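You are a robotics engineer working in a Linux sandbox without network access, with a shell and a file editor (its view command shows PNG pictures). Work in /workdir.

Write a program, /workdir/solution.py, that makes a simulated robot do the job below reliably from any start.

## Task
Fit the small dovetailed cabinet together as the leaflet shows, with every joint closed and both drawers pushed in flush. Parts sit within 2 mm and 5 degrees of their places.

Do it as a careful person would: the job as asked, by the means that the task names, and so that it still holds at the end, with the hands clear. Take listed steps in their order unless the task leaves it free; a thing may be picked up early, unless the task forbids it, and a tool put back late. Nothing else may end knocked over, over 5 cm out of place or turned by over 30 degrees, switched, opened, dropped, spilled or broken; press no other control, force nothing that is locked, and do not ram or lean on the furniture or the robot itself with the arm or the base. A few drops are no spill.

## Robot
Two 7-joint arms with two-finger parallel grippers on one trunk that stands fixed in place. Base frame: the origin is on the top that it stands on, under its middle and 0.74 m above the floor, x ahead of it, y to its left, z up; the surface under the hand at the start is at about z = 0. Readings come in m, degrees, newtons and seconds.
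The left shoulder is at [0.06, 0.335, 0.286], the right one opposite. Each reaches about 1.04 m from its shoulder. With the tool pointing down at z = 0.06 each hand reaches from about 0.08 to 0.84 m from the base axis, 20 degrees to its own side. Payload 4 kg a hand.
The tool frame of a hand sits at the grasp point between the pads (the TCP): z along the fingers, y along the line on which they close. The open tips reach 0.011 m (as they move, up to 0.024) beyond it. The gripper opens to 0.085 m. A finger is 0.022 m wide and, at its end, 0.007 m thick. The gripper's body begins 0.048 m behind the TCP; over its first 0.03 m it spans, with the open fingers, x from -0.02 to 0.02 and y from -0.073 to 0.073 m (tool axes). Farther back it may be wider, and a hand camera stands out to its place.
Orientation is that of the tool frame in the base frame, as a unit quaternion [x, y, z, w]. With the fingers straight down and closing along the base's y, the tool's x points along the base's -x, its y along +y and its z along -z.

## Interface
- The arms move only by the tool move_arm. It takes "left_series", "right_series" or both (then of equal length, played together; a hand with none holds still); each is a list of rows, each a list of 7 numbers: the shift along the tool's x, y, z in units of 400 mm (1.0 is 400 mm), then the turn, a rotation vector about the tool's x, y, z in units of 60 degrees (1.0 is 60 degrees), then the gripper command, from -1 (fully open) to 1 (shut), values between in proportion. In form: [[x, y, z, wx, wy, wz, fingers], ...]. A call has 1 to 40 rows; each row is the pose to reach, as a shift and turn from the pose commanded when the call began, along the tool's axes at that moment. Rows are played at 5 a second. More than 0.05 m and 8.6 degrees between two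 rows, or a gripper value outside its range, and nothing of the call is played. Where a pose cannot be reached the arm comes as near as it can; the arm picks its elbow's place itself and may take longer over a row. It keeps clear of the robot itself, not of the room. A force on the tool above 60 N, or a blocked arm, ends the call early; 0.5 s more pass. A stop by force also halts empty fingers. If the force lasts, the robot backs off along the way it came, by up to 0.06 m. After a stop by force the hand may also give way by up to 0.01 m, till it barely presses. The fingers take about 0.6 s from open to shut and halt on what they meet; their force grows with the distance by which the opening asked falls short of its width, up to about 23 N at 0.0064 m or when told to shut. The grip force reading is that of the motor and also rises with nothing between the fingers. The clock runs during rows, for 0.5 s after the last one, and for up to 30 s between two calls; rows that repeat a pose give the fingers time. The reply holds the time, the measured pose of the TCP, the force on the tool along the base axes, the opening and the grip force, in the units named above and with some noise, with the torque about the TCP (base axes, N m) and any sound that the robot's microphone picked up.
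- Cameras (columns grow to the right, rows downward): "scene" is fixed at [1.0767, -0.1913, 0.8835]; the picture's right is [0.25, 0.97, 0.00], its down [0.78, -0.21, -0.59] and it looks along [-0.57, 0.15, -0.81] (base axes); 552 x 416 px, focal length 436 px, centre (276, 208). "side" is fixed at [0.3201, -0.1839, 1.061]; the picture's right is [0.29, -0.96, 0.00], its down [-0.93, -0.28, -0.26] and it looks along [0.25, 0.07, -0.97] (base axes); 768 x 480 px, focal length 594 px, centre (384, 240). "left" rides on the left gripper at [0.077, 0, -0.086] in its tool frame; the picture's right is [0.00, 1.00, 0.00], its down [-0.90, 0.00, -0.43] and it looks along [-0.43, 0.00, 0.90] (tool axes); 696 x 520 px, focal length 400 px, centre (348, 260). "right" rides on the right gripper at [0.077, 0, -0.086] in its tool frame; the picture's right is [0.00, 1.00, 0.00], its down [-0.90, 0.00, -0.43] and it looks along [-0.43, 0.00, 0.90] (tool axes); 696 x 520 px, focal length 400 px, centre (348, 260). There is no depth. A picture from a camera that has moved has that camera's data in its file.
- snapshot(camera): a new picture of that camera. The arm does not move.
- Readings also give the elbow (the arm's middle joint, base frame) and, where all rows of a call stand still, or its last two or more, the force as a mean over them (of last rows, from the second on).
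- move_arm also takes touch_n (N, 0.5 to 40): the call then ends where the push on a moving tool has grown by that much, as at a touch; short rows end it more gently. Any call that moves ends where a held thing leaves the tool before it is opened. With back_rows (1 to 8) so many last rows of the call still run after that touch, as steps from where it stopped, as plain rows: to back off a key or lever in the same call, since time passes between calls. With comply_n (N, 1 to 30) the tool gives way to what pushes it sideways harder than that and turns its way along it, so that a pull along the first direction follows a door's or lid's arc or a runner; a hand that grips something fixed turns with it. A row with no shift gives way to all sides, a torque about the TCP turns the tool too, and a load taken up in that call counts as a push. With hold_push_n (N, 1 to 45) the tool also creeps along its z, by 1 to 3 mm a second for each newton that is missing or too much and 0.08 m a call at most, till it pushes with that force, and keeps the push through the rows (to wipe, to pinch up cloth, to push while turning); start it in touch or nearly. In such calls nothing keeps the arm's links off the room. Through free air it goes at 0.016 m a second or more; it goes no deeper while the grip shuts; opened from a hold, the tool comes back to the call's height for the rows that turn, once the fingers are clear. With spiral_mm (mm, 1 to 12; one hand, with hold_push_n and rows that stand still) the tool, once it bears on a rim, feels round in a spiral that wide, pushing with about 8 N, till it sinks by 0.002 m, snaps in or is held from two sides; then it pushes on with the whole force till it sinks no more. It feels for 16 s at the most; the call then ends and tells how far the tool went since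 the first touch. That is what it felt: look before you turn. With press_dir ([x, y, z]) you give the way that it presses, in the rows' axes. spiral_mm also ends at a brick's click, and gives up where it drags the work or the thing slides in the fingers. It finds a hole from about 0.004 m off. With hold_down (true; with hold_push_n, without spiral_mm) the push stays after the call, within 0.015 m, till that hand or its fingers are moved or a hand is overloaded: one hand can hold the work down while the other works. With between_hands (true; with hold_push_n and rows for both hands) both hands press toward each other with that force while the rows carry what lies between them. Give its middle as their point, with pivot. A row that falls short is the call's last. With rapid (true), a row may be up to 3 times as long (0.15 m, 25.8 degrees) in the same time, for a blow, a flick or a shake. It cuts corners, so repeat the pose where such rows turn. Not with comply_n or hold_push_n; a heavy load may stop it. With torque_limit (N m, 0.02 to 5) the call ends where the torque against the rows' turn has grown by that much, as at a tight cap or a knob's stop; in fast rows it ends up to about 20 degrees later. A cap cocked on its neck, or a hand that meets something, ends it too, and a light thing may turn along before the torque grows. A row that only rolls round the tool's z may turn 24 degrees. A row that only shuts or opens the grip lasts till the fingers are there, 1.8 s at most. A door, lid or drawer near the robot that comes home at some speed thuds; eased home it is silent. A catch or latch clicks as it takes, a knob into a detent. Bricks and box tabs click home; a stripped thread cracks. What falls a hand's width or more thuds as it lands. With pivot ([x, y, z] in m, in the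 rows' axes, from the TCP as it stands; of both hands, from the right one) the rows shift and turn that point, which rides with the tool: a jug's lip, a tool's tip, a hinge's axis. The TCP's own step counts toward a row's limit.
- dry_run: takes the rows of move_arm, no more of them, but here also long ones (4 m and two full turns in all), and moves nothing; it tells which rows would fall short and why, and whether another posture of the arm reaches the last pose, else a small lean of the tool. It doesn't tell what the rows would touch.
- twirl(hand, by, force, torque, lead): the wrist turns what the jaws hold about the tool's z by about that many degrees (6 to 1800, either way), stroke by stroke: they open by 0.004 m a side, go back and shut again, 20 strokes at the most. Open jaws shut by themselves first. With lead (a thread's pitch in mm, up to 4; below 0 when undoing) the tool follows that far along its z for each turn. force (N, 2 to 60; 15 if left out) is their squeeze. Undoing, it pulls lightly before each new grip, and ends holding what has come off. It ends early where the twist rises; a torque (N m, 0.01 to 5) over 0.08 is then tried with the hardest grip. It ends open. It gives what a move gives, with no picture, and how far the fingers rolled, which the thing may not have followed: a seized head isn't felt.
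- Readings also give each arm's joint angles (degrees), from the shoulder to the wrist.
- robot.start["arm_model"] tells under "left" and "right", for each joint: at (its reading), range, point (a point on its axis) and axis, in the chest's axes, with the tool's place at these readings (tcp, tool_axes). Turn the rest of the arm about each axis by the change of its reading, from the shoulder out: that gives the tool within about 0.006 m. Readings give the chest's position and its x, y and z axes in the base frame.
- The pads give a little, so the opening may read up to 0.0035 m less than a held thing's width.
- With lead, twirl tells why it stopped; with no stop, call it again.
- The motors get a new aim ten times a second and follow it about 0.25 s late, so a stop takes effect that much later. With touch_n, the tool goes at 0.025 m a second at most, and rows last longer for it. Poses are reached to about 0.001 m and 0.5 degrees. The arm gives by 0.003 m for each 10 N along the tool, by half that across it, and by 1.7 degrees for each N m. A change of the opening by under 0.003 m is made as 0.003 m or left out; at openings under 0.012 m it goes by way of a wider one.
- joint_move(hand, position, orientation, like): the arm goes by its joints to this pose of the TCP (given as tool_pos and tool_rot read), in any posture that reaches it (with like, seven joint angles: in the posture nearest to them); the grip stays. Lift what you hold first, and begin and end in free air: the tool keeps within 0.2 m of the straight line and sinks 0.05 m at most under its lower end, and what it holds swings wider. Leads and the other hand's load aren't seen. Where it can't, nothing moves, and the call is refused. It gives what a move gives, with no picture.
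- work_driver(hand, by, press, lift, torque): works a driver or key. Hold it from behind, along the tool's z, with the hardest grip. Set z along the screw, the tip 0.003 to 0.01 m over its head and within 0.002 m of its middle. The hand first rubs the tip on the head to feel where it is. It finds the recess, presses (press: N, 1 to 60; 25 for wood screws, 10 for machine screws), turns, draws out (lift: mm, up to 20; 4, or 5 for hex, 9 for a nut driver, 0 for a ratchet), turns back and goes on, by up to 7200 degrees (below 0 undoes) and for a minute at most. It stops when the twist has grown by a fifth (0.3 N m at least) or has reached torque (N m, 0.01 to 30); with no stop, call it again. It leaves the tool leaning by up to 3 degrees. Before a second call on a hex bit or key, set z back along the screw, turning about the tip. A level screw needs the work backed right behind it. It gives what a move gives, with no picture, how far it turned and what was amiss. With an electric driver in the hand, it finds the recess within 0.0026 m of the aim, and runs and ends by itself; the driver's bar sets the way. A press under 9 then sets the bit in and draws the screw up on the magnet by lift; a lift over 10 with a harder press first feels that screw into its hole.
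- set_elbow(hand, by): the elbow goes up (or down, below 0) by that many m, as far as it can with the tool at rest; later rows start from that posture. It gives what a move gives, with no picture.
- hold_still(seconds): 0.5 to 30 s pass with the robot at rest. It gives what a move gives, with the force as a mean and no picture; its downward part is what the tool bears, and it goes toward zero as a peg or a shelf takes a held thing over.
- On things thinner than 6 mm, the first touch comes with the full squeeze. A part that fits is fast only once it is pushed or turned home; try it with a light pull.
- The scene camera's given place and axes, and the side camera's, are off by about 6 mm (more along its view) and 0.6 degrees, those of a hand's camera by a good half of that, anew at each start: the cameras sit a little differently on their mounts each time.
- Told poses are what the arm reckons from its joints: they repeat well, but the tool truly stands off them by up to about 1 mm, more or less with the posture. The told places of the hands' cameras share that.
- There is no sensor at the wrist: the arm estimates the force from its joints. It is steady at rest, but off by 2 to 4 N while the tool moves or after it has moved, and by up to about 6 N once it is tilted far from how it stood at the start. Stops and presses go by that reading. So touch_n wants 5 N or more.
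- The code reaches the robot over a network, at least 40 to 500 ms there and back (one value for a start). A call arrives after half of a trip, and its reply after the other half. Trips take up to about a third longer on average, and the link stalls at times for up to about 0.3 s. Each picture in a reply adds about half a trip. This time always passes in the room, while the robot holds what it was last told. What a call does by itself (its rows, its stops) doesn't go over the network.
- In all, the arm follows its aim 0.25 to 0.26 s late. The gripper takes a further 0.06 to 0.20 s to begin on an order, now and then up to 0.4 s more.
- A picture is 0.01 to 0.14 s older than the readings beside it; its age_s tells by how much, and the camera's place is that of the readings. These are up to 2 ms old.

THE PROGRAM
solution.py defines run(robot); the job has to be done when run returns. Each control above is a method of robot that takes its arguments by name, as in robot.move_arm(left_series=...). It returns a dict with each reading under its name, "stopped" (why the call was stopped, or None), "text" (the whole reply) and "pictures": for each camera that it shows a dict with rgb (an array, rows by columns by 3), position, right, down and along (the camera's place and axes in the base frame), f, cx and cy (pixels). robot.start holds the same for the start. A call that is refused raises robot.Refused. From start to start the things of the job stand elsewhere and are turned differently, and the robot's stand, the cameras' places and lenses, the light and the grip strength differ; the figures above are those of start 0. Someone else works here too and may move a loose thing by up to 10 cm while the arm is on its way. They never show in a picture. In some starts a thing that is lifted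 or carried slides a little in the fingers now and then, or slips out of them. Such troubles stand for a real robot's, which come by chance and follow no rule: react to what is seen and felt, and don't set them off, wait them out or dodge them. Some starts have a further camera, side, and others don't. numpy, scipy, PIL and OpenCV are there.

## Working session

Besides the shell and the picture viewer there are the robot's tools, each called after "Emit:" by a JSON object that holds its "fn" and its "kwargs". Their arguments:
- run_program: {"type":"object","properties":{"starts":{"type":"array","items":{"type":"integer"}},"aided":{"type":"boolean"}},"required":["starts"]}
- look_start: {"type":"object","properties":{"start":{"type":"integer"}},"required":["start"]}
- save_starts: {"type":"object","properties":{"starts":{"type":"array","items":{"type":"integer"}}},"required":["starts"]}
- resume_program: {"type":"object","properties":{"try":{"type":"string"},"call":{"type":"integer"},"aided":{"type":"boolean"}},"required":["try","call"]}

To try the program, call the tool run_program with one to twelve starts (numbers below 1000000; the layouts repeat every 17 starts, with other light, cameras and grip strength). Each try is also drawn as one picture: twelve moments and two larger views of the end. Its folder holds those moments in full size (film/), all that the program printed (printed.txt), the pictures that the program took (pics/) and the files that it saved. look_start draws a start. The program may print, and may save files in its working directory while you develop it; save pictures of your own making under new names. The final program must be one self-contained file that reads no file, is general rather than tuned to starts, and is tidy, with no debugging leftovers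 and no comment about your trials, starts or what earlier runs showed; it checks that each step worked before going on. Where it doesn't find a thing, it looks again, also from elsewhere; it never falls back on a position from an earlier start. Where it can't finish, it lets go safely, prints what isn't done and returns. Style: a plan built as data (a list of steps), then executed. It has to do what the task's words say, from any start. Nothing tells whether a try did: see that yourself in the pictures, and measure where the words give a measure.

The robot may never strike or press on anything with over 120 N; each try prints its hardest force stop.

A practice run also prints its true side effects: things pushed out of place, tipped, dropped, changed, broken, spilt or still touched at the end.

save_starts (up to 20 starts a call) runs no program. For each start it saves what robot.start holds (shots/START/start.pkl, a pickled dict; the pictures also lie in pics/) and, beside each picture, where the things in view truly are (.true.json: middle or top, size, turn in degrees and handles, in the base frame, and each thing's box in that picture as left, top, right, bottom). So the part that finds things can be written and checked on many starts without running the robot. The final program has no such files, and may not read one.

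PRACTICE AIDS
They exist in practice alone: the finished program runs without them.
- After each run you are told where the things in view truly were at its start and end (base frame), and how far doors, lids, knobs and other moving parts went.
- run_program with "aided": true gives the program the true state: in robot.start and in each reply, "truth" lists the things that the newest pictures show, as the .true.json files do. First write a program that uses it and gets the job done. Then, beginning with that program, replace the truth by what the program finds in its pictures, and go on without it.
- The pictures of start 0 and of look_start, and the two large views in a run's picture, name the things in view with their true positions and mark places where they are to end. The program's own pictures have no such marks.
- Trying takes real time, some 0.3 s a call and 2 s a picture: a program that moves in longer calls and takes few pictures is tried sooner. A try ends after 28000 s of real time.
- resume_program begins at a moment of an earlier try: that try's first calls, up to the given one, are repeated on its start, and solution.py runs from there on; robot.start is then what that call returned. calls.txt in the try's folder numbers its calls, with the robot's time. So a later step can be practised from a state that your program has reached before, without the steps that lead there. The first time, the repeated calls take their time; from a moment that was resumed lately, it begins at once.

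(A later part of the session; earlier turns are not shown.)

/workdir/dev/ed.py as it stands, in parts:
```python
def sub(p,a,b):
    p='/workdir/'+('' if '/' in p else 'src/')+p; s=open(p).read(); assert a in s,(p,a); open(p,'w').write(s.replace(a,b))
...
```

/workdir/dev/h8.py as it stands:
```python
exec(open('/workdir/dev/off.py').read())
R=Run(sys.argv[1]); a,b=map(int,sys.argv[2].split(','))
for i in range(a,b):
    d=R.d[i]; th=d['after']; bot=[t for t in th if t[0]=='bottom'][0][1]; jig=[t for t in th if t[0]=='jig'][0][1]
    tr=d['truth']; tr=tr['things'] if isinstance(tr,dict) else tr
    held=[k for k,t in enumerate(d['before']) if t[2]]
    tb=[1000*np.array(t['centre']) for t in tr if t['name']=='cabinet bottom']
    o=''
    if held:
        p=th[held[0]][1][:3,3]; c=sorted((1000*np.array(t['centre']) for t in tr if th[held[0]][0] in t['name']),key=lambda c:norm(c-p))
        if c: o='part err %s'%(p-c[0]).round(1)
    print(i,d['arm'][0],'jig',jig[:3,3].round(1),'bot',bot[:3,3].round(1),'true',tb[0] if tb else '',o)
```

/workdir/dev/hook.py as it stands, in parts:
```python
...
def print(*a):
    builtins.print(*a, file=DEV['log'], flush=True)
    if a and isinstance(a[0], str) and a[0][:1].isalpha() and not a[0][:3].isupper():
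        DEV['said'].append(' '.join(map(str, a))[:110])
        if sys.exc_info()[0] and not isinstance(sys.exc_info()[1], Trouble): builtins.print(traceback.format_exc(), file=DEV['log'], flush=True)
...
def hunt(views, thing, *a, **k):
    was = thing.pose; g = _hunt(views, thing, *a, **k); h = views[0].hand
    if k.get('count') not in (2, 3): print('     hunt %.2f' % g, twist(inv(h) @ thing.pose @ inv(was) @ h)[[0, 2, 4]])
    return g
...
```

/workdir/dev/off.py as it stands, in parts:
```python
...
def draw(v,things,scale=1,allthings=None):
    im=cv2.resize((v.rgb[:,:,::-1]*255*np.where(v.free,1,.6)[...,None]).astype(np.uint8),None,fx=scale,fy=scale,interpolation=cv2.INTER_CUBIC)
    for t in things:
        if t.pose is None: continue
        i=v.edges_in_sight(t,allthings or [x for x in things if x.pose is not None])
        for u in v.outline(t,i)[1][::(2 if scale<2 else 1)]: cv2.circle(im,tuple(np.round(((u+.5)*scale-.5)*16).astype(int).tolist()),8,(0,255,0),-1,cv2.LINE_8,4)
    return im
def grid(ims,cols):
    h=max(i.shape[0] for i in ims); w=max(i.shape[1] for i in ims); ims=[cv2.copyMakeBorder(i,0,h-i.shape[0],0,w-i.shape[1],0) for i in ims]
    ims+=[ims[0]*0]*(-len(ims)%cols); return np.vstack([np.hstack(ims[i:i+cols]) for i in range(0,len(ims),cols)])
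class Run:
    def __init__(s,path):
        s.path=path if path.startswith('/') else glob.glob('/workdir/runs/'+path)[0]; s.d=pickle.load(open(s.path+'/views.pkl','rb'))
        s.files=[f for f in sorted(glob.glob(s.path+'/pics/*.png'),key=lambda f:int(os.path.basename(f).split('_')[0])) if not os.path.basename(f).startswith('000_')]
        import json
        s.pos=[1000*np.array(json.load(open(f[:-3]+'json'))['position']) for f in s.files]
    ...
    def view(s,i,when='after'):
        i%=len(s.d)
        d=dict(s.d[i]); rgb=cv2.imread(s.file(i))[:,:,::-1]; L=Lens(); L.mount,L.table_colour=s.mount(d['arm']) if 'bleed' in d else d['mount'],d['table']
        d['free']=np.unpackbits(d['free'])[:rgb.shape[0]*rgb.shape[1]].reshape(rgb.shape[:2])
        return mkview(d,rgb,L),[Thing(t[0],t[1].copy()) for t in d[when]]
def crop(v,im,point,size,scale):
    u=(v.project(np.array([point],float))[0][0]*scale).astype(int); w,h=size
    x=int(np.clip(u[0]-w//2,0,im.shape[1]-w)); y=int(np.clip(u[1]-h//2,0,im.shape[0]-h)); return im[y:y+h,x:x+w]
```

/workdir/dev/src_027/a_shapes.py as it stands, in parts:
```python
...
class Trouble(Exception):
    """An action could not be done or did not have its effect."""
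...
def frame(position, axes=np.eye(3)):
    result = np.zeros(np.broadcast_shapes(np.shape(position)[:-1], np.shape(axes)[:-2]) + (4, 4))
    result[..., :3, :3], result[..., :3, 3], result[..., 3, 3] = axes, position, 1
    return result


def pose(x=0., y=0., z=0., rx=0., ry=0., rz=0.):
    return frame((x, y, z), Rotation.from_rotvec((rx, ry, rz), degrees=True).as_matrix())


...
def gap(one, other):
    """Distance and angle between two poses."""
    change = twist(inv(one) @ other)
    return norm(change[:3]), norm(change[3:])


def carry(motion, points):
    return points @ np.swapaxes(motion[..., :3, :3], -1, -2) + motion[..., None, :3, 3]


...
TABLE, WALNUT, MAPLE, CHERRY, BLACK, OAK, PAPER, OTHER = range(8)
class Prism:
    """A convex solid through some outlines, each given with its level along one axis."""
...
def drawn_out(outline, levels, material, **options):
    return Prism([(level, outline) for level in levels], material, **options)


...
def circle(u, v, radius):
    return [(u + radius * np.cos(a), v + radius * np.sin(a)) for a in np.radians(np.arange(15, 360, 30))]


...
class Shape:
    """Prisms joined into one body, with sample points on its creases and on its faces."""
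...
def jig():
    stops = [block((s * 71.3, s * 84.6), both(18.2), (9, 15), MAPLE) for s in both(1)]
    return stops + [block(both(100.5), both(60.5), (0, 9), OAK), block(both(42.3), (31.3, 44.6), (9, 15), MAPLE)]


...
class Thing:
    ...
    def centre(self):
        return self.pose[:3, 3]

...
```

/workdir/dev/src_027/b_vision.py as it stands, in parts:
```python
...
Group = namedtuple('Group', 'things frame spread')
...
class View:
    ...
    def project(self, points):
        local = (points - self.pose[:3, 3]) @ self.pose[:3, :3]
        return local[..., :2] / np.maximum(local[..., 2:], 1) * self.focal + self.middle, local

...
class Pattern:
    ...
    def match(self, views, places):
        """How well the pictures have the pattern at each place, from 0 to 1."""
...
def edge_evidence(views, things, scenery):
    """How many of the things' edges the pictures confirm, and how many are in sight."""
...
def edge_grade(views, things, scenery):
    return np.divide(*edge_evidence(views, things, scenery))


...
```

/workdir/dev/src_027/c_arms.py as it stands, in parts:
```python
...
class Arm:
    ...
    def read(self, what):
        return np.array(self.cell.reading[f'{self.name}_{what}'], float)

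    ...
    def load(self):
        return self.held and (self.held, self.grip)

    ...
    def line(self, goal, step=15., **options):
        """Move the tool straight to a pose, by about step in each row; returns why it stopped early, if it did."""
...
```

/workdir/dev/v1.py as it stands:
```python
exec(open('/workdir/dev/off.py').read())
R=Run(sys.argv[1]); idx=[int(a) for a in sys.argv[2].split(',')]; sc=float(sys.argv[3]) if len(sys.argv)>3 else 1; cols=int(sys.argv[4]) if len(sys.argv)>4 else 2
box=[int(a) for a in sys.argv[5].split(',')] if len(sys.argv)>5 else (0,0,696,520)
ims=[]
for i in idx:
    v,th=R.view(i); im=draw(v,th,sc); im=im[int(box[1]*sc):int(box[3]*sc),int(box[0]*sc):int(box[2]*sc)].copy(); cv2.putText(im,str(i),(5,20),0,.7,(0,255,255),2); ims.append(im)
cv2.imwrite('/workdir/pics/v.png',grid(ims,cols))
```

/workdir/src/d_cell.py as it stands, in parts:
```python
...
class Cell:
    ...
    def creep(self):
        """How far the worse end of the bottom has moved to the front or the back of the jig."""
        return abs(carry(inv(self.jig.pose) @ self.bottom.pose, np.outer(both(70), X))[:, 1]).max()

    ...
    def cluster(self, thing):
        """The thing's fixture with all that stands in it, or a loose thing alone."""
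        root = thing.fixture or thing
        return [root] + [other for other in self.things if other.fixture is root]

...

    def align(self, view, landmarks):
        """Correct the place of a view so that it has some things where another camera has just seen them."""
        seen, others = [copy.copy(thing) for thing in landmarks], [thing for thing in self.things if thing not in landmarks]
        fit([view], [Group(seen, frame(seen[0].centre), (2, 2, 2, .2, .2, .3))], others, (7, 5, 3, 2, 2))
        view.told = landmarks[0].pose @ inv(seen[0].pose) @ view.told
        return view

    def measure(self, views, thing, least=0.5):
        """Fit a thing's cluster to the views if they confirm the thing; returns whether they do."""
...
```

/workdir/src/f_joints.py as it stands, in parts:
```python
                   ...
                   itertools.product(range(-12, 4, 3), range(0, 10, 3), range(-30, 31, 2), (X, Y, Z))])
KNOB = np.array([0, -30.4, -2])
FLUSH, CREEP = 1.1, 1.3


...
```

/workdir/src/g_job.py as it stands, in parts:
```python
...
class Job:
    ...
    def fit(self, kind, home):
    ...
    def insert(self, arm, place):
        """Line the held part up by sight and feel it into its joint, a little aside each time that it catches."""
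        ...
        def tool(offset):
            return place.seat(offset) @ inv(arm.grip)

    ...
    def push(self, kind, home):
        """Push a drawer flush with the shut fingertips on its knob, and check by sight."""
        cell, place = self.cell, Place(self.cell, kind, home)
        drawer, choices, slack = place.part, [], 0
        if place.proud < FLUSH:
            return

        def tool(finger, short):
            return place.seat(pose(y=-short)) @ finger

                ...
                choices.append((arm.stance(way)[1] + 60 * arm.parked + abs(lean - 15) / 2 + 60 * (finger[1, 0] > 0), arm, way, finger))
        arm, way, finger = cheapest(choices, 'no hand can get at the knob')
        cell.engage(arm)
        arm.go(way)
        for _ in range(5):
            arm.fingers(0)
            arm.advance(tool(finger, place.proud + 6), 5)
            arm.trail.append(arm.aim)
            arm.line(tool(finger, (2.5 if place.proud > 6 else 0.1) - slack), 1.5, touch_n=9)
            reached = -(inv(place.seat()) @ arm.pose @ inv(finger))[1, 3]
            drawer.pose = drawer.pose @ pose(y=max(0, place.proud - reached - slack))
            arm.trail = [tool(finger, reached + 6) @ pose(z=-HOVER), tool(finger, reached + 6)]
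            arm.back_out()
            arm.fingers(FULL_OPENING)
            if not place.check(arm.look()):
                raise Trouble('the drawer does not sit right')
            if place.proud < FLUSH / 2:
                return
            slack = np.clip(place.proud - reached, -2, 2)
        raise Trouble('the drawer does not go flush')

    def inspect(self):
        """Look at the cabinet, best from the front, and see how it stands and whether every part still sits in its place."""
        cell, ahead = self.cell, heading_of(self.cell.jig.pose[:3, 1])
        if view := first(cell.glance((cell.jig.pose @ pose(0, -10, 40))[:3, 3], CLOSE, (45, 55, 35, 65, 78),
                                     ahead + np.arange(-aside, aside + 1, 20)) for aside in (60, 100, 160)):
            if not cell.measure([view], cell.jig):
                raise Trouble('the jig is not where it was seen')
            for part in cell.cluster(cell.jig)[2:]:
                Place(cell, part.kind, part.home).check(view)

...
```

View /workdir/pics/v.png

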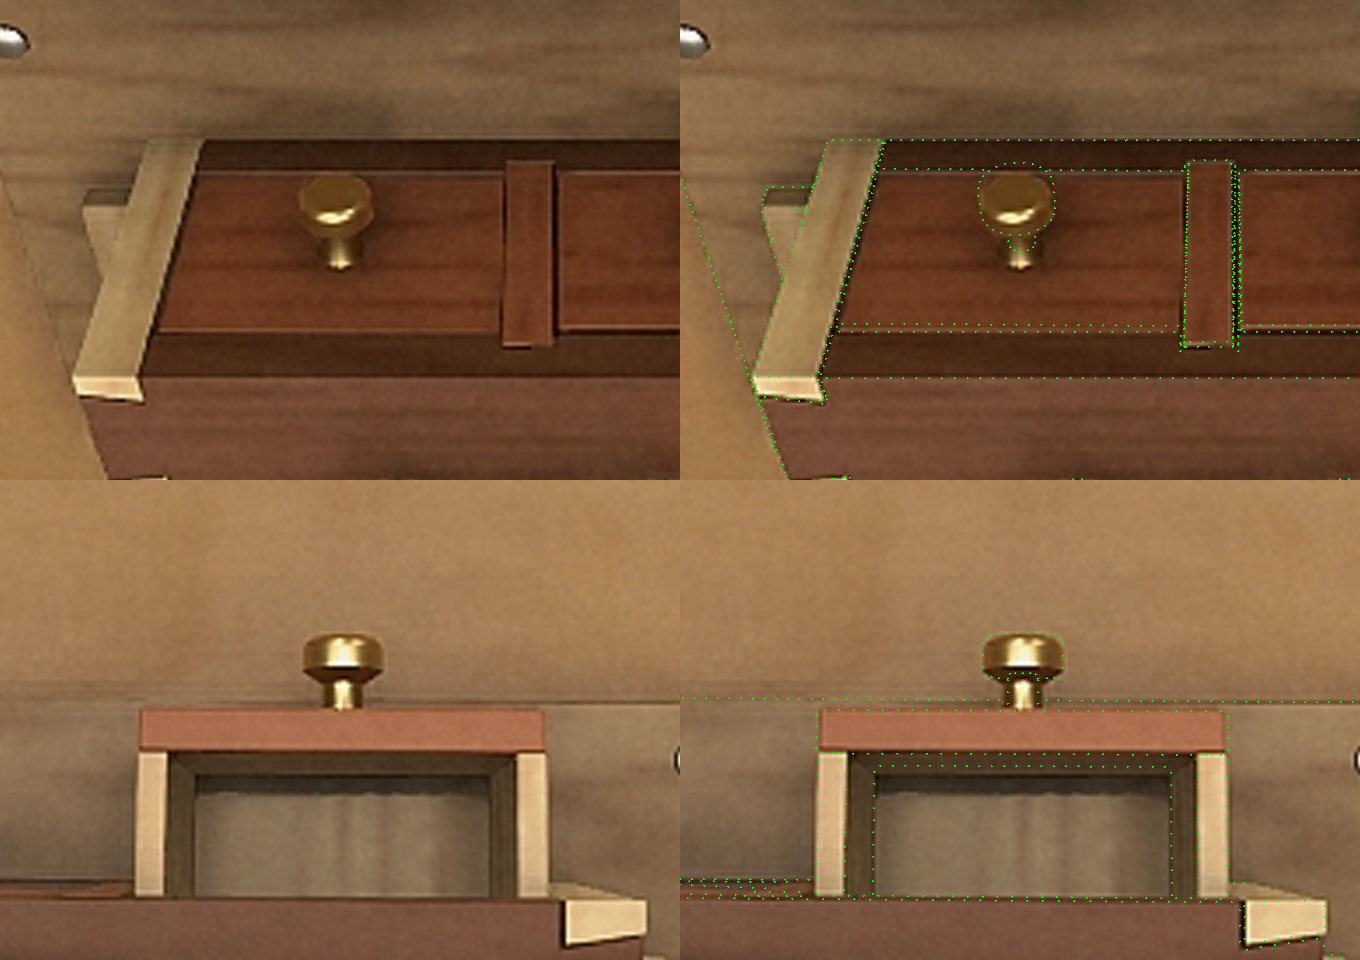

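```bash
cd /workdir && cat > dev/y8.py <<'E'
exec(open('/workdir/dev/off.py').read())
ims=[]
for spec in sys.argv[1:]:
    name,idx=spec.split(':'); R=Run(name)
    for i in map(int,idx.split(',')):
        v,th=R.view(i)
        d=min((t for t in th if t.kind=='drawer'),key=lambda t:norm(v.project(t.centre[None])[0][0]-(348,260))); c=carry(d.pose,np.array([[0,-24,0.]]))[0]
        sc=6; print(name,i,(inv(d.pose)@v.pose)[:3,3].round())
        ims+= [crop(v,draw(v,th,sc),c,(340,340),sc)]
cv2.imwrite('/workdir/pics/v.png',grid(ims,4))
E
python3 dev/y8.py 029_start500016:135,136,138,140 029_start144:78,79,80,81 029_start156:-1,-2,-4,-5
```

```text
029_start500016 135 [ -0.  -2. 207.]
029_start500016 136 [  -0. -161.  161.]
029_start500016 138 [  -1. -161.  162.]
029_start500016 140 [  -1. -160.  162.]
029_start144 78 [  -0. -107.  161.]
029_start144 79 [  -0. -152.  154.]
029_start144 80 [  -0. -152.  153.]
029_start144 81 [   0. -152.  153.]
029_start156 -1 [ -30. -168.  174.]
029_start156 -2 [   4. -153.  158.]
029_start156 -4 [   4. -154.  158.]
029_start156 -5 [  1. -82. 180.]
```

View /workdir/pics/v.png

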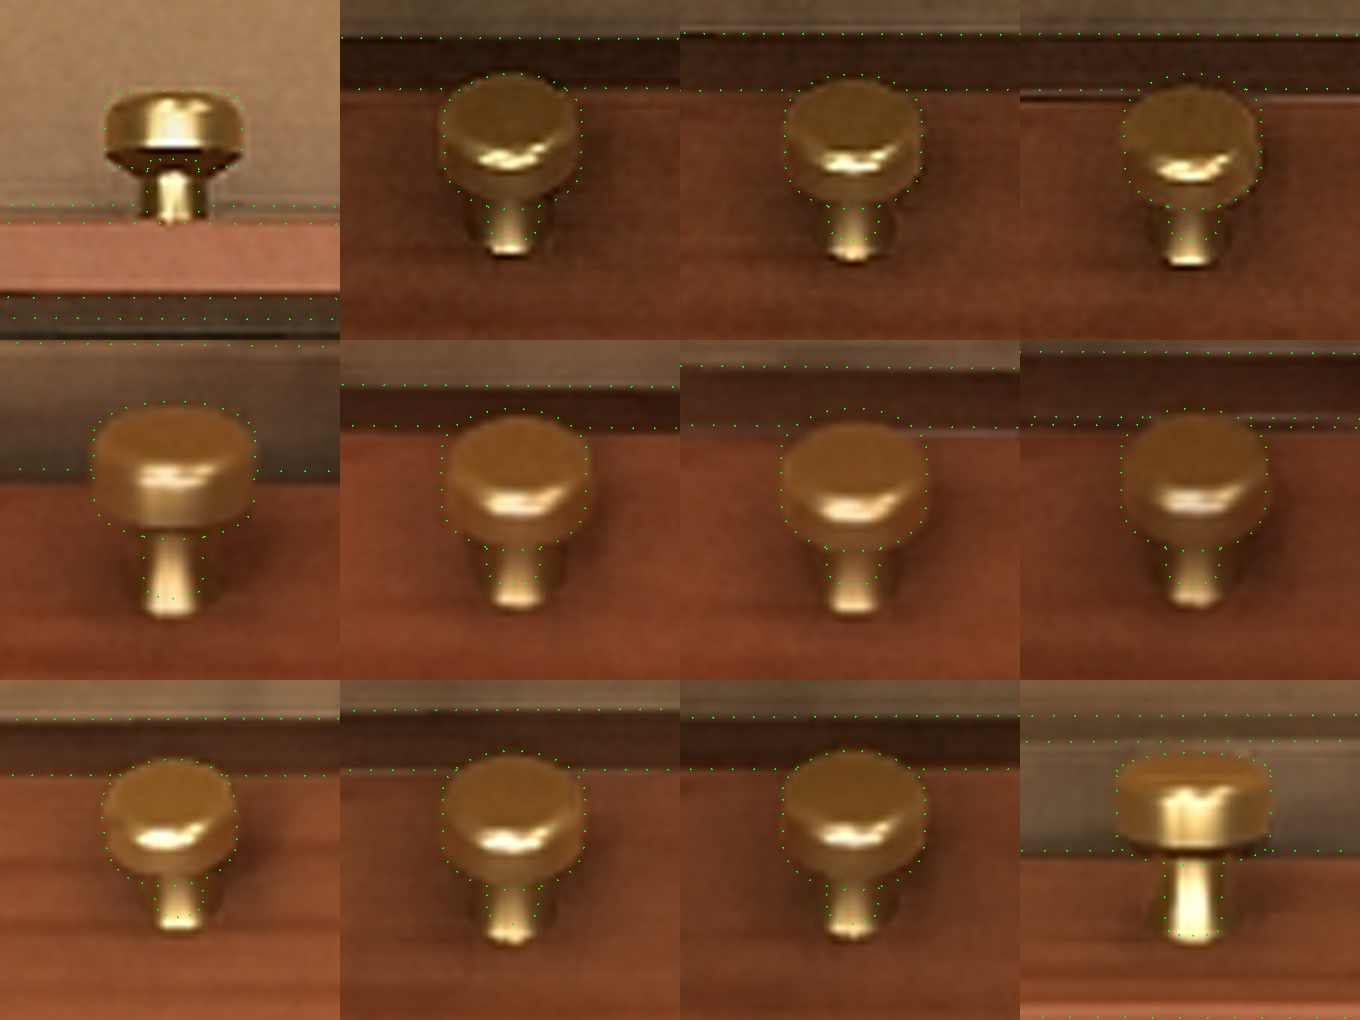

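```bash
cd /workdir && cat > dev/y9.py <<'E'
exec(open('/workdir/dev/off.py').read())
def knob(kind):
    if kind==0: return Shape([drawn_out(circle(0, 0, 6.1), (-30.4, -25), OTHER, axis=1, rounded=True),drawn_out(circle(0, 0, 2.3), (-25, -18), OTHER, axis=1, rounded=True)])
    return Shape([Prism([(y,circle(0,0,r)) for y,r in ((-30.4,4.8),(-29.4,6.1),(-25.4,6.1),(-23.2,3))],OTHER,axis=1,rounded=True),drawn_out(circle(0, 0, 3), (-23.2, -18), OTHER, axis=1, rounded=True)],step=1.)
K=[knob(0),knob(1)]; rows=[]; ims=[]
for path in sorted(sum((glob.glob('/workdir/runs/'+g) for g in sys.argv[1:]),[])):
    try: R=Run(path)
    except Exception: continue
    for i,d in enumerate(R.d):
        if any(t[2] for t in d['before']): continue
        for k,(kind,p,h) in enumerate(d['after']):
            if kind!='drawer' or p[2,2]<.99: continue
            eye=(inv(p)@d['told'])[:3,3]-(0,-30,0)
            if eye[2]>330 or np.hypot(*eye[:2])>.3*eye[2]: continue
            if h is not None and (inv(d['after'][1][1])@p)[1,3]>-25: continue
            v,th=R.view(i); t=th[k]
            c,s=edge_evidence([v],[t],th)
            if s<12 or c<.55*s: continue
            fit([v],[Group([t],t.pose,(1,1,.01,.01,.01,1))],th,(3,2,2))
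            row=[]
            for S in K:
                q=copy.copy(t); q.shape=S; o=[x for x in th if x is not t]
                if edge_evidence([v],[q],o)[1]<1.5: break
                q.pose=t.pose@pose(y=1.5*(-1)**i)
                g=hunt([v],q,t.pose@frame(np.outer(np.arange(-4,4.1,.5),Y)),(.7,1,.01,.01,.01,.01),o,count=3)
                row+=[(inv(t.pose)@q.pose)[1,3],g]
            else:
                rows.append(row+[h is not None]); 
                if len(ims)<24 and (len(rows)%2): ims.append(crop(v,draw(v,[q],5,o+[q]),carry(t.pose,np.array([[0,-26.,0]]))[0],(220,200),5))
rows=np.array(rows); print(len(rows)); print(rows.T.round(1)); print(rows.mean(0),rows.std(0)); cv2.imwrite('/workdir/pics/v.png',grid(ims,6))
E
python3 dev/y9.py '023*' '025*' '029*'
```

```text
49
[[ 0.4 -1.1 -0.9 -1.5  0.2 -0.3 -2.3 -0.9  0.2 -0.3  0.6 -0.3 -0.4  0.9 -0.1 -0.5  0.3 -0.5  0.9 -1.4 -0.   0.  -0.1  0.2  0.1  0.2 -0.6  0.9 -0.2  0.7 -0.9  0.2  0.5 -1.2  0.7  0.2 -0.1  0.1  0.   0.  -0.2 -1.3 -0.
   0.4 -0.8 -1.1  4.8  0.1 -0.9]
 [ 0.5  0.5  0.6  0.6  0.4  0.6  0.6  0.5  0.6  0.5  0.6  0.6  0.5  0.5  0.6  0.5  0.7  0.5  0.6  0.6  0.6  0.6  0.6  0.5  0.6  0.6  0.7  0.6  0.5  0.6  0.5  0.6  0.6  0.4  0.6  0.6  0.6  0.5  0.6  0.6  0.6  0.5  0.5
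   0.6  0.6  0.4  0.5  0.6  0.5]
 [-0.8 -0.7 -0.6 -0.5 -0.7 -0.2 -2.2 -0.6 -1.1 -0.  -0.3 -0.9 -0.1  0.4 -0.1 -0.2 -0.   0.1  0.1 -0.7 -0.7 -0.7 -0.8  0.2 -0.8 -0.8 -0.1 -0.1 -1.1  0.  -0.7 -0.8 -0.3 -0.9  0.7 -0.1 -0.8  0.1 -0.8 -0.8 -0.  -0.7 -1.1
   0.1 -1.2 -1.  -0.2 -0.9 -1.2]
 [ 0.6  0.5  0.5  0.6  0.4  0.4  0.6  0.5  0.5  0.5  0.7  0.7  0.6  0.6  0.6  0.6  0.6  0.6  0.5  0.6  0.6  0.6  0.5  0.5  0.6  0.6  0.7  0.6  0.7  0.6  0.5  0.6  0.4  0.6  0.6  0.6  0.6  0.5  0.6  0.6  0.5  0.6  0.6
   0.5  0.7  0.7  0.7  0.5  0.5]
 [ 0.   0.   1.   0.   0.   1.   0.   0.   0.   1.   1.   0.   1.   1.   1.   1.   0.   1.   1.   1.   0.   0.   0.   0.   0.   0.   1.   1.   0.   1.   0.   1.   0.   0.   1.   0.   0.   0.   0.   0.   1.   0.   0.
   1.   0.   0.   1.   0.   0. ]]
[-0.11  0.56 -0.5   0.58  0.39] [0.99 0.06 0.51 0.07 0.49]
```

View /workdir/pics/v.png

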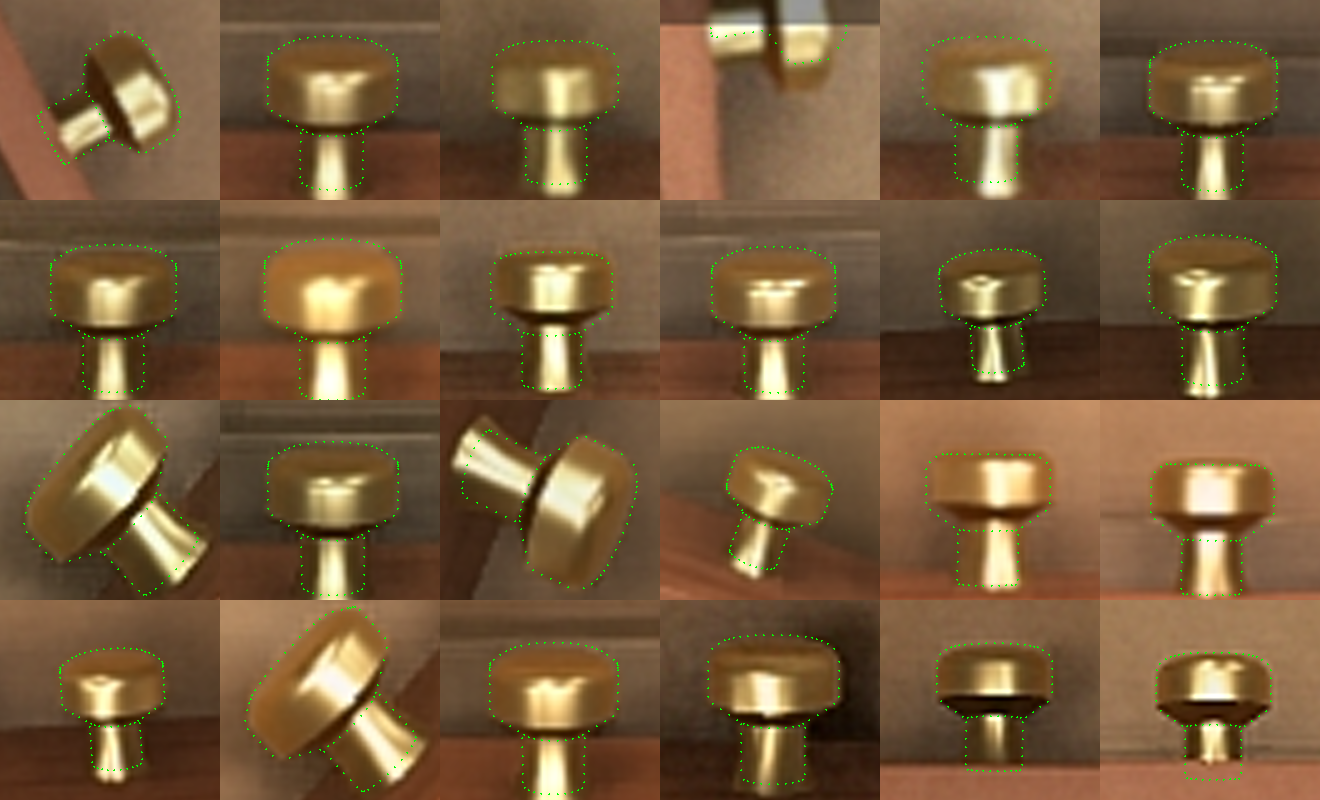

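```bash
cd /workdir && cat > dev/y10.py <<'E'
exec(open('/workdir/dev/off.py').read())
import re
rows=[]
for path in sorted(sum((glob.glob('/workdir/runs/'+g) for g in sys.argv[1:]),[])):
    try: D=pickle.load(open(path+'/views.pkl','rb'))
    except Exception: continue
    step=None; n=0
    for l in open(path+'/log.txt'):
        if l.startswith('====='): step=l.split()[1]; n=0
        m=re.match(r'  #\d+ . look (\d+)',l)
        if not m: continue
        i=int(m[1])
        if i>=len(D): continue
        d=D[i]; tr=d['truth']
        if not tr or step not in('push',): continue
        tr=tr['things'] if isinstance(tr,dict) else tr
        n+=1
        top=[t for t in d['after'] if t[0]=='top'][0][1]; ay=top[:3,1]
        ref=[1000*np.array(t['centre'])@ay-{'divider':-5.7}.get(t['name'],0) for t in tr if t['name'] in('cabinet top','cabinet handle','cabinet bottom','divider','cabinet side')]
        k,p,h=min((t for t in d['after'] if t[0]=='drawer' and t[2] is not None),key=lambda t:abs((t[1][:3,3]-d['told'][:3,3])@top[:3,0]))
        c=min((1000*np.array(t['centre']) for t in tr if 'drawer' in t['name']),key=lambda c:norm(c-p[:3,3]))
        rows.append((n,((p[:3,3]-top[:3,3])@ay)+12,c@ay-np.mean(ref)+12,c[2]))
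rows=np.array(rows)
for n in (1,2,3,4):
    r=rows[(rows[:,0]==n)&(rows[:,1]>-6)]; print(n,len(r),'est',r[:,1].mean().round(2),r[:,1].std().round(2),'true',r[:,2].mean().round(2),r[:,2].std().round(2),'diff sd',(r[:,1]-r[:,2]).std().round(2),'z',r[:,3].mean())
print(rows[rows[:,0]==1][:,1:3].T.round(1))
E
python3 dev/y10.py '02[1-9]*'
```

```text
1 58 est -1.7 0.62 true -2.12 0.67 diff sd 0.39 z 39.0
2 58 est -0.42 0.41 true -0.58 0.54 diff sd 0.67 z 39.0
3 9 est -0.22 0.63 true -0.17 1.13 diff sd 0.85 z 39.0
4 2 est -0.92 0.07 true 0.04 0.12 diff sd 0.05 z 39.0
[[-1.1 -1.  -1.3 -1.1 -1.3 -2.  -1.6 -1.5 -1.  -1.7 -1.7 -2.3 -1.3 -1.6 -1.3 -2.  -0.8 -1.7 -2.7 -1.1 -0.8 -2.1 -4.6 -3.3 -2.1 -1.5 -1.6 -1.3 -2.2 -1.7 -1.3 -1.2 -1.5 -1.7 -1.7 -1.9 -1.8 -1.  -1.4 -1.9 -1.9 -2.6 -1.6
  -1.4 -1.7 -2.3 -2.7 -1.6 -2.3 -1.7 -1.6 -1.2 -1.9 -1.3 -0.9 -1.6 -1.6 -1.9]
 [-2.1 -2.  -1.4 -0.9 -1.5 -2.7 -1.6 -2.2 -1.3 -2.  -2.2 -3.  -1.9 -2.2 -1.5 -2.1 -1.5 -2.1 -2.5 -2.1 -1.4 -2.6 -5.6 -3.1 -2.8 -2.2 -1.6 -2.1 -2.2 -1.9 -1.5 -2.  -2.2 -1.9 -1.5 -2.2 -2.8 -1.9 -1.3 -2.8 -2.1 -2.1 -2.3
  -1.7 -1.8 -3.1 -2.7 -2.3 -2.2 -2.4 -2.8 -2.  -2.2 -1.8 -1.1 -1.9 -1.7 -2.1]]
```

```bash
cd /workdir && python3 - <<'E'
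import sys; sys.path.insert(0,'dev')
from ed import *
sub('f_joints.py','''KNOB = np.array([0, -30.4, -2])
FLUSH, CREEP = 1.1, 1.3
''','''KNOB = np.array([0, -30.8, -2])
# How far a drawer may stand out, how much deeper it looks from the front than it is, and how far the cabinet may creep.
FLUSH, FORESHORTENING, CREEP = 1.4, 0.4, 1.3
''')
sub('g_job.py','''        """Push a drawer flush with the shut fingertips on its knob, and check by sight."""''','''        """Push a drawer in by its knob with the shut fingertips: nearly home, then by as much as it is seen to stand out."""''')
sub('g_job.py','''            arm.line(tool(finger, (2.5 if place.proud > 6 else 0.1) - slack), 1.5, touch_n=9)
''','''            short = 3 if place.proud > 7 else 0
            arm.line(tool(finger, short - slack), 1.5, touch_n=9)
''')
sub('g_job.py','''            if place.proud < FLUSH / 2:
                return
            slack = np.clip(place.proud - reached, -2, 2)''','''            if not short and place.proud < FLUSH:
                return
            slack = np.clip(place.proud + FORESHORTENING - reached, -2, 2)''')
sub('d_cell.py','''    def align(self, view, landmarks):''','''    def follow_cabinet(self, views):
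        """If the views do not confirm the cabinet, find how far it has been dragged toward the open front of the jig."""
        parts, found = self.cluster(self.jig)[1:], []
        poses = np.array([part.pose for part in parts])
        if edge_grade(views, parts, self.things) > 0.6:
            return
        for shift, turn in itertools.product(range(0, 25, 6), (0, 5, -5)):
            for part, at in zip(parts, poses[0] @ pose(y=-shift, rz=turn) @ inv(poses[0]) @ poses):
                part.pose = at
            fit(views, [Group(parts, self.bottom.pose, (1, 3, .01, .01, .01, 3))], self.things)
            grade = edge_grade(views, parts, self.things) - 0.01 * gap(poses[0], self.bottom.pose)[0]
            found.append((grade, [part.pose for part in parts]))
        for part, at in zip(parts, max(found, key=lambda entry: entry[0])[1]):
            part.pose = at

    def align(self, view, landmarks):''')
sub('g_job.py','''                raise Trouble('the jig is not where it was seen')
''','''                raise Trouble('the jig is not where it was seen')
            cell.follow_cabinet([view])
''')
E
cat > dev/y11.py <<'E'
exec(open('/workdir/dev/off.py').read())
import re
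class C(Cell):
    def __init__(s): pass
for path in sorted(sum((glob.glob('/workdir/runs/'+g) for g in sys.argv[1:]),[])):
    R=Run(path); last=None; out=[]
    for l in open(path+'/log.txt'):
        if m:=re.match(r'  #\d+ . look (\d+)',l): last=int(m[1])
        if l.startswith('     measure jig') and last<len(R.d):
            v,th=R.view(last,'before'); c=C(); c.things=th; c.jig,c.bottom=th[:2]
            for t,a in zip(th,R.d[last-1]['after']):
                if a[2] is not None: t.home=a[2]; t.fixture=c.jig
            c.measure([v],c.jig); was=c.bottom.pose; g=edge_grade([v],c.cluster(c.jig)[1:],th); t0=time.time(); c.follow_cabinet([v])
            tr=R.d[last]['truth'] or []; tr=tr['things'] if isinstance(tr,dict) else tr
            out.append('%.2f'%g if c.bottom.pose is was else '\n  %d %.2f->%.2f %s true %s %.0fs\n'%(last,g,edge_grade([v],c.cluster(c.jig)[1:],th),c.bottom.centre.round(1),[t['centre'] for t in tr if t['name']=='cabinet bottom'],time.time()-t0))
    print(path[14:],*out)
E
python3 dev/y11.py '029*' '028*' '025*'
```

```text
025_start133 0.89 0.90 0.86 0.84
025_start134 0.90 0.85 0.86
025_start138 0.91 0.83 0.83
025_start139 0.87 0.90 0.91 0.82 0.85
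025_start140 0.88 0.85
025_start141 0.92 0.82
028_start500016 0.90 0.91 
  67 0.58->0.58 [579.9  -6.4  14.9] true [[0.58, -0.006, 0.014]] 1s
 0.89 0.86 0.85 0.84 0.83 0.84
028_start501009 0.76 0.89 0.86 0.83 0.83
028_start502003 0.87 0.85 
  128 0.25->0.28 [295.2 -21.1  14.3] true [[0.296, -0.03, 0.014]] 1s
 
  133 0.23->0.25 [295.2 -20.5  14.3] true [[0.296, -0.03, 0.014]] 1s
 
  138 0.24->0.27 [294.9 -20.5  14.3] true [[0.296, -0.03, 0.014]] 1s

028_start503001 0.87 0.88 0.88 0.88 0.83 0.82
028_start505006 0.67 0.89 0.84 0.85 0.85 0.84 0.82
028_start505010 0.70 0.92 0.84 0.81 0.82
029_start142 0.85 0.88 0.89 0.89 0.80 0.81
029_start144 0.91 0.84 0.85
029_start146 0.87 0.83
029_start150 0.90 0.86 0.84
029_start156 0.88 0.90 0.85
029_start500016 0.88 0.91 0.89 0.87 0.84 0.83
029_start501002 0.92 0.74 
  52 0.36->0.80 [579.8 -14.7  14.3] true [[0.58, -0.015, 0.014]] 1s
 
  130 0.28->0.29 [514.5  -6.5  13.8] true [[0.581, -0.008, 0.014]] 1s
 
  206 0.23->0.23 [514.5  -6.5  14.1] true [[0.581, -0.007, 0.014]] 1s
 
  293 0.20->0.23 [512.5  -5.8  13.8] true [[0.581, -0.007, 0.014]] 0s
 
  368 0.25->0.30 [514.5  -5.4  13.9] true [[0.581, -0.006, 0.014]] 0s
 
  380 0.24->0.24 [514.2  -5.7  14.2] true [[0.581, -0.006, 0.014]] 0s
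 
  393 0.22->0.23 [514.4  -5.4  14.2] true [[0.581, -0.006, 0.014]] 0s

029_start502003 0.89 0.87 0.87 0.85 0.80
```

```bash
cd /workdir && python3 dev/h8.py 029_start501002 52,132 | cut -c1-110 | awk 'NR%4==1'; python3 dev/v1.py 029_start501002 58,62,72,100 1 2
```

```text
52 r jig [579.5  -5.    0.3] bot [579.7  -6.2  14.3] true [580. -15.  14.] 
56 r jig [579.9  -5.   -0.4] bot [580.2  -4.6  13.6] true [580. -15.  14.] 
60 r jig [579.   -4.9   0. ] bot [575.4  -7.6  14. ] true [580.  -7.  20.] part err [-1.1  0.3 -0.8]
64 l jig [579.1  -4.7  -0.6] bot [569.4  -7.5  13.4] true [580.  -8.  14.] 
68 l jig [579.2  -5.   -0.2] bot [563.6  -7.7  13.8] true [581.  -8.  14.] 
72 l jig [579.1  -4.7  -0.3] bot [559.6  -7.4  13.7] true [581.  -8.  14.] 
76 l jig [579.2  -4.7  -0.4] bot [556.5  -7.4  13.7] true [581.  -8.  14.] 
80 l jig [579.2  -4.6  -0.3] bot [553.2  -7.3  13.7] true [581.  -8.  14.] 
84 l jig [579.3  -4.7  -0.3] bot [548.2  -7.2  13.7] true [581.  -8.  14.] 
88 l jig [579.2  -4.7  -0.3] bot [546.2  -7.2  13.7] true [581.  -8.  14.] 
92 l jig [579.2  -4.6  -0.4] bot [541.6  -7.1  13.6] true [581.  -8.  14.] 
96 l jig [579.2  -4.6  -0.6] bot [538.9  -7.   13.5] true [581.  -8.  14.] 
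100 l jig [579.4  -5.   -0.4] bot [534.2  -7.4  13.6] true [581.  -8.  14.] 
104 l jig [579.5  -4.8  -0.6] bot [532.1  -7.1  13.4] true [581.  -8.  14.] 
108 l jig [579.3  -4.7  -0.1] bot [529.2  -6.9  14. ] true [581.  -8.  14.] 
112 l jig [579.1  -4.6  -0.3] bot [524.2  -6.9  13.8] true [581.  -8.  14.] 
116 l jig [579.2  -4.8  -0.6] bot [516.3  -7.   13.4] true [581.  -8.  14.] 
120 l jig [579.4  -5.   -0. ] bot [515.3  -6.9  14. ] true [581.  -8.  14.] 
124 r jig [579.4  -5.   -0. ] bot [515.3  -6.9  14. ] true [581.  -8.  14.] 
128 r jig [579.4  -5.   -0. ] bot [515.3  -6.9  14. ] true [581.  -8.  14.] 
```

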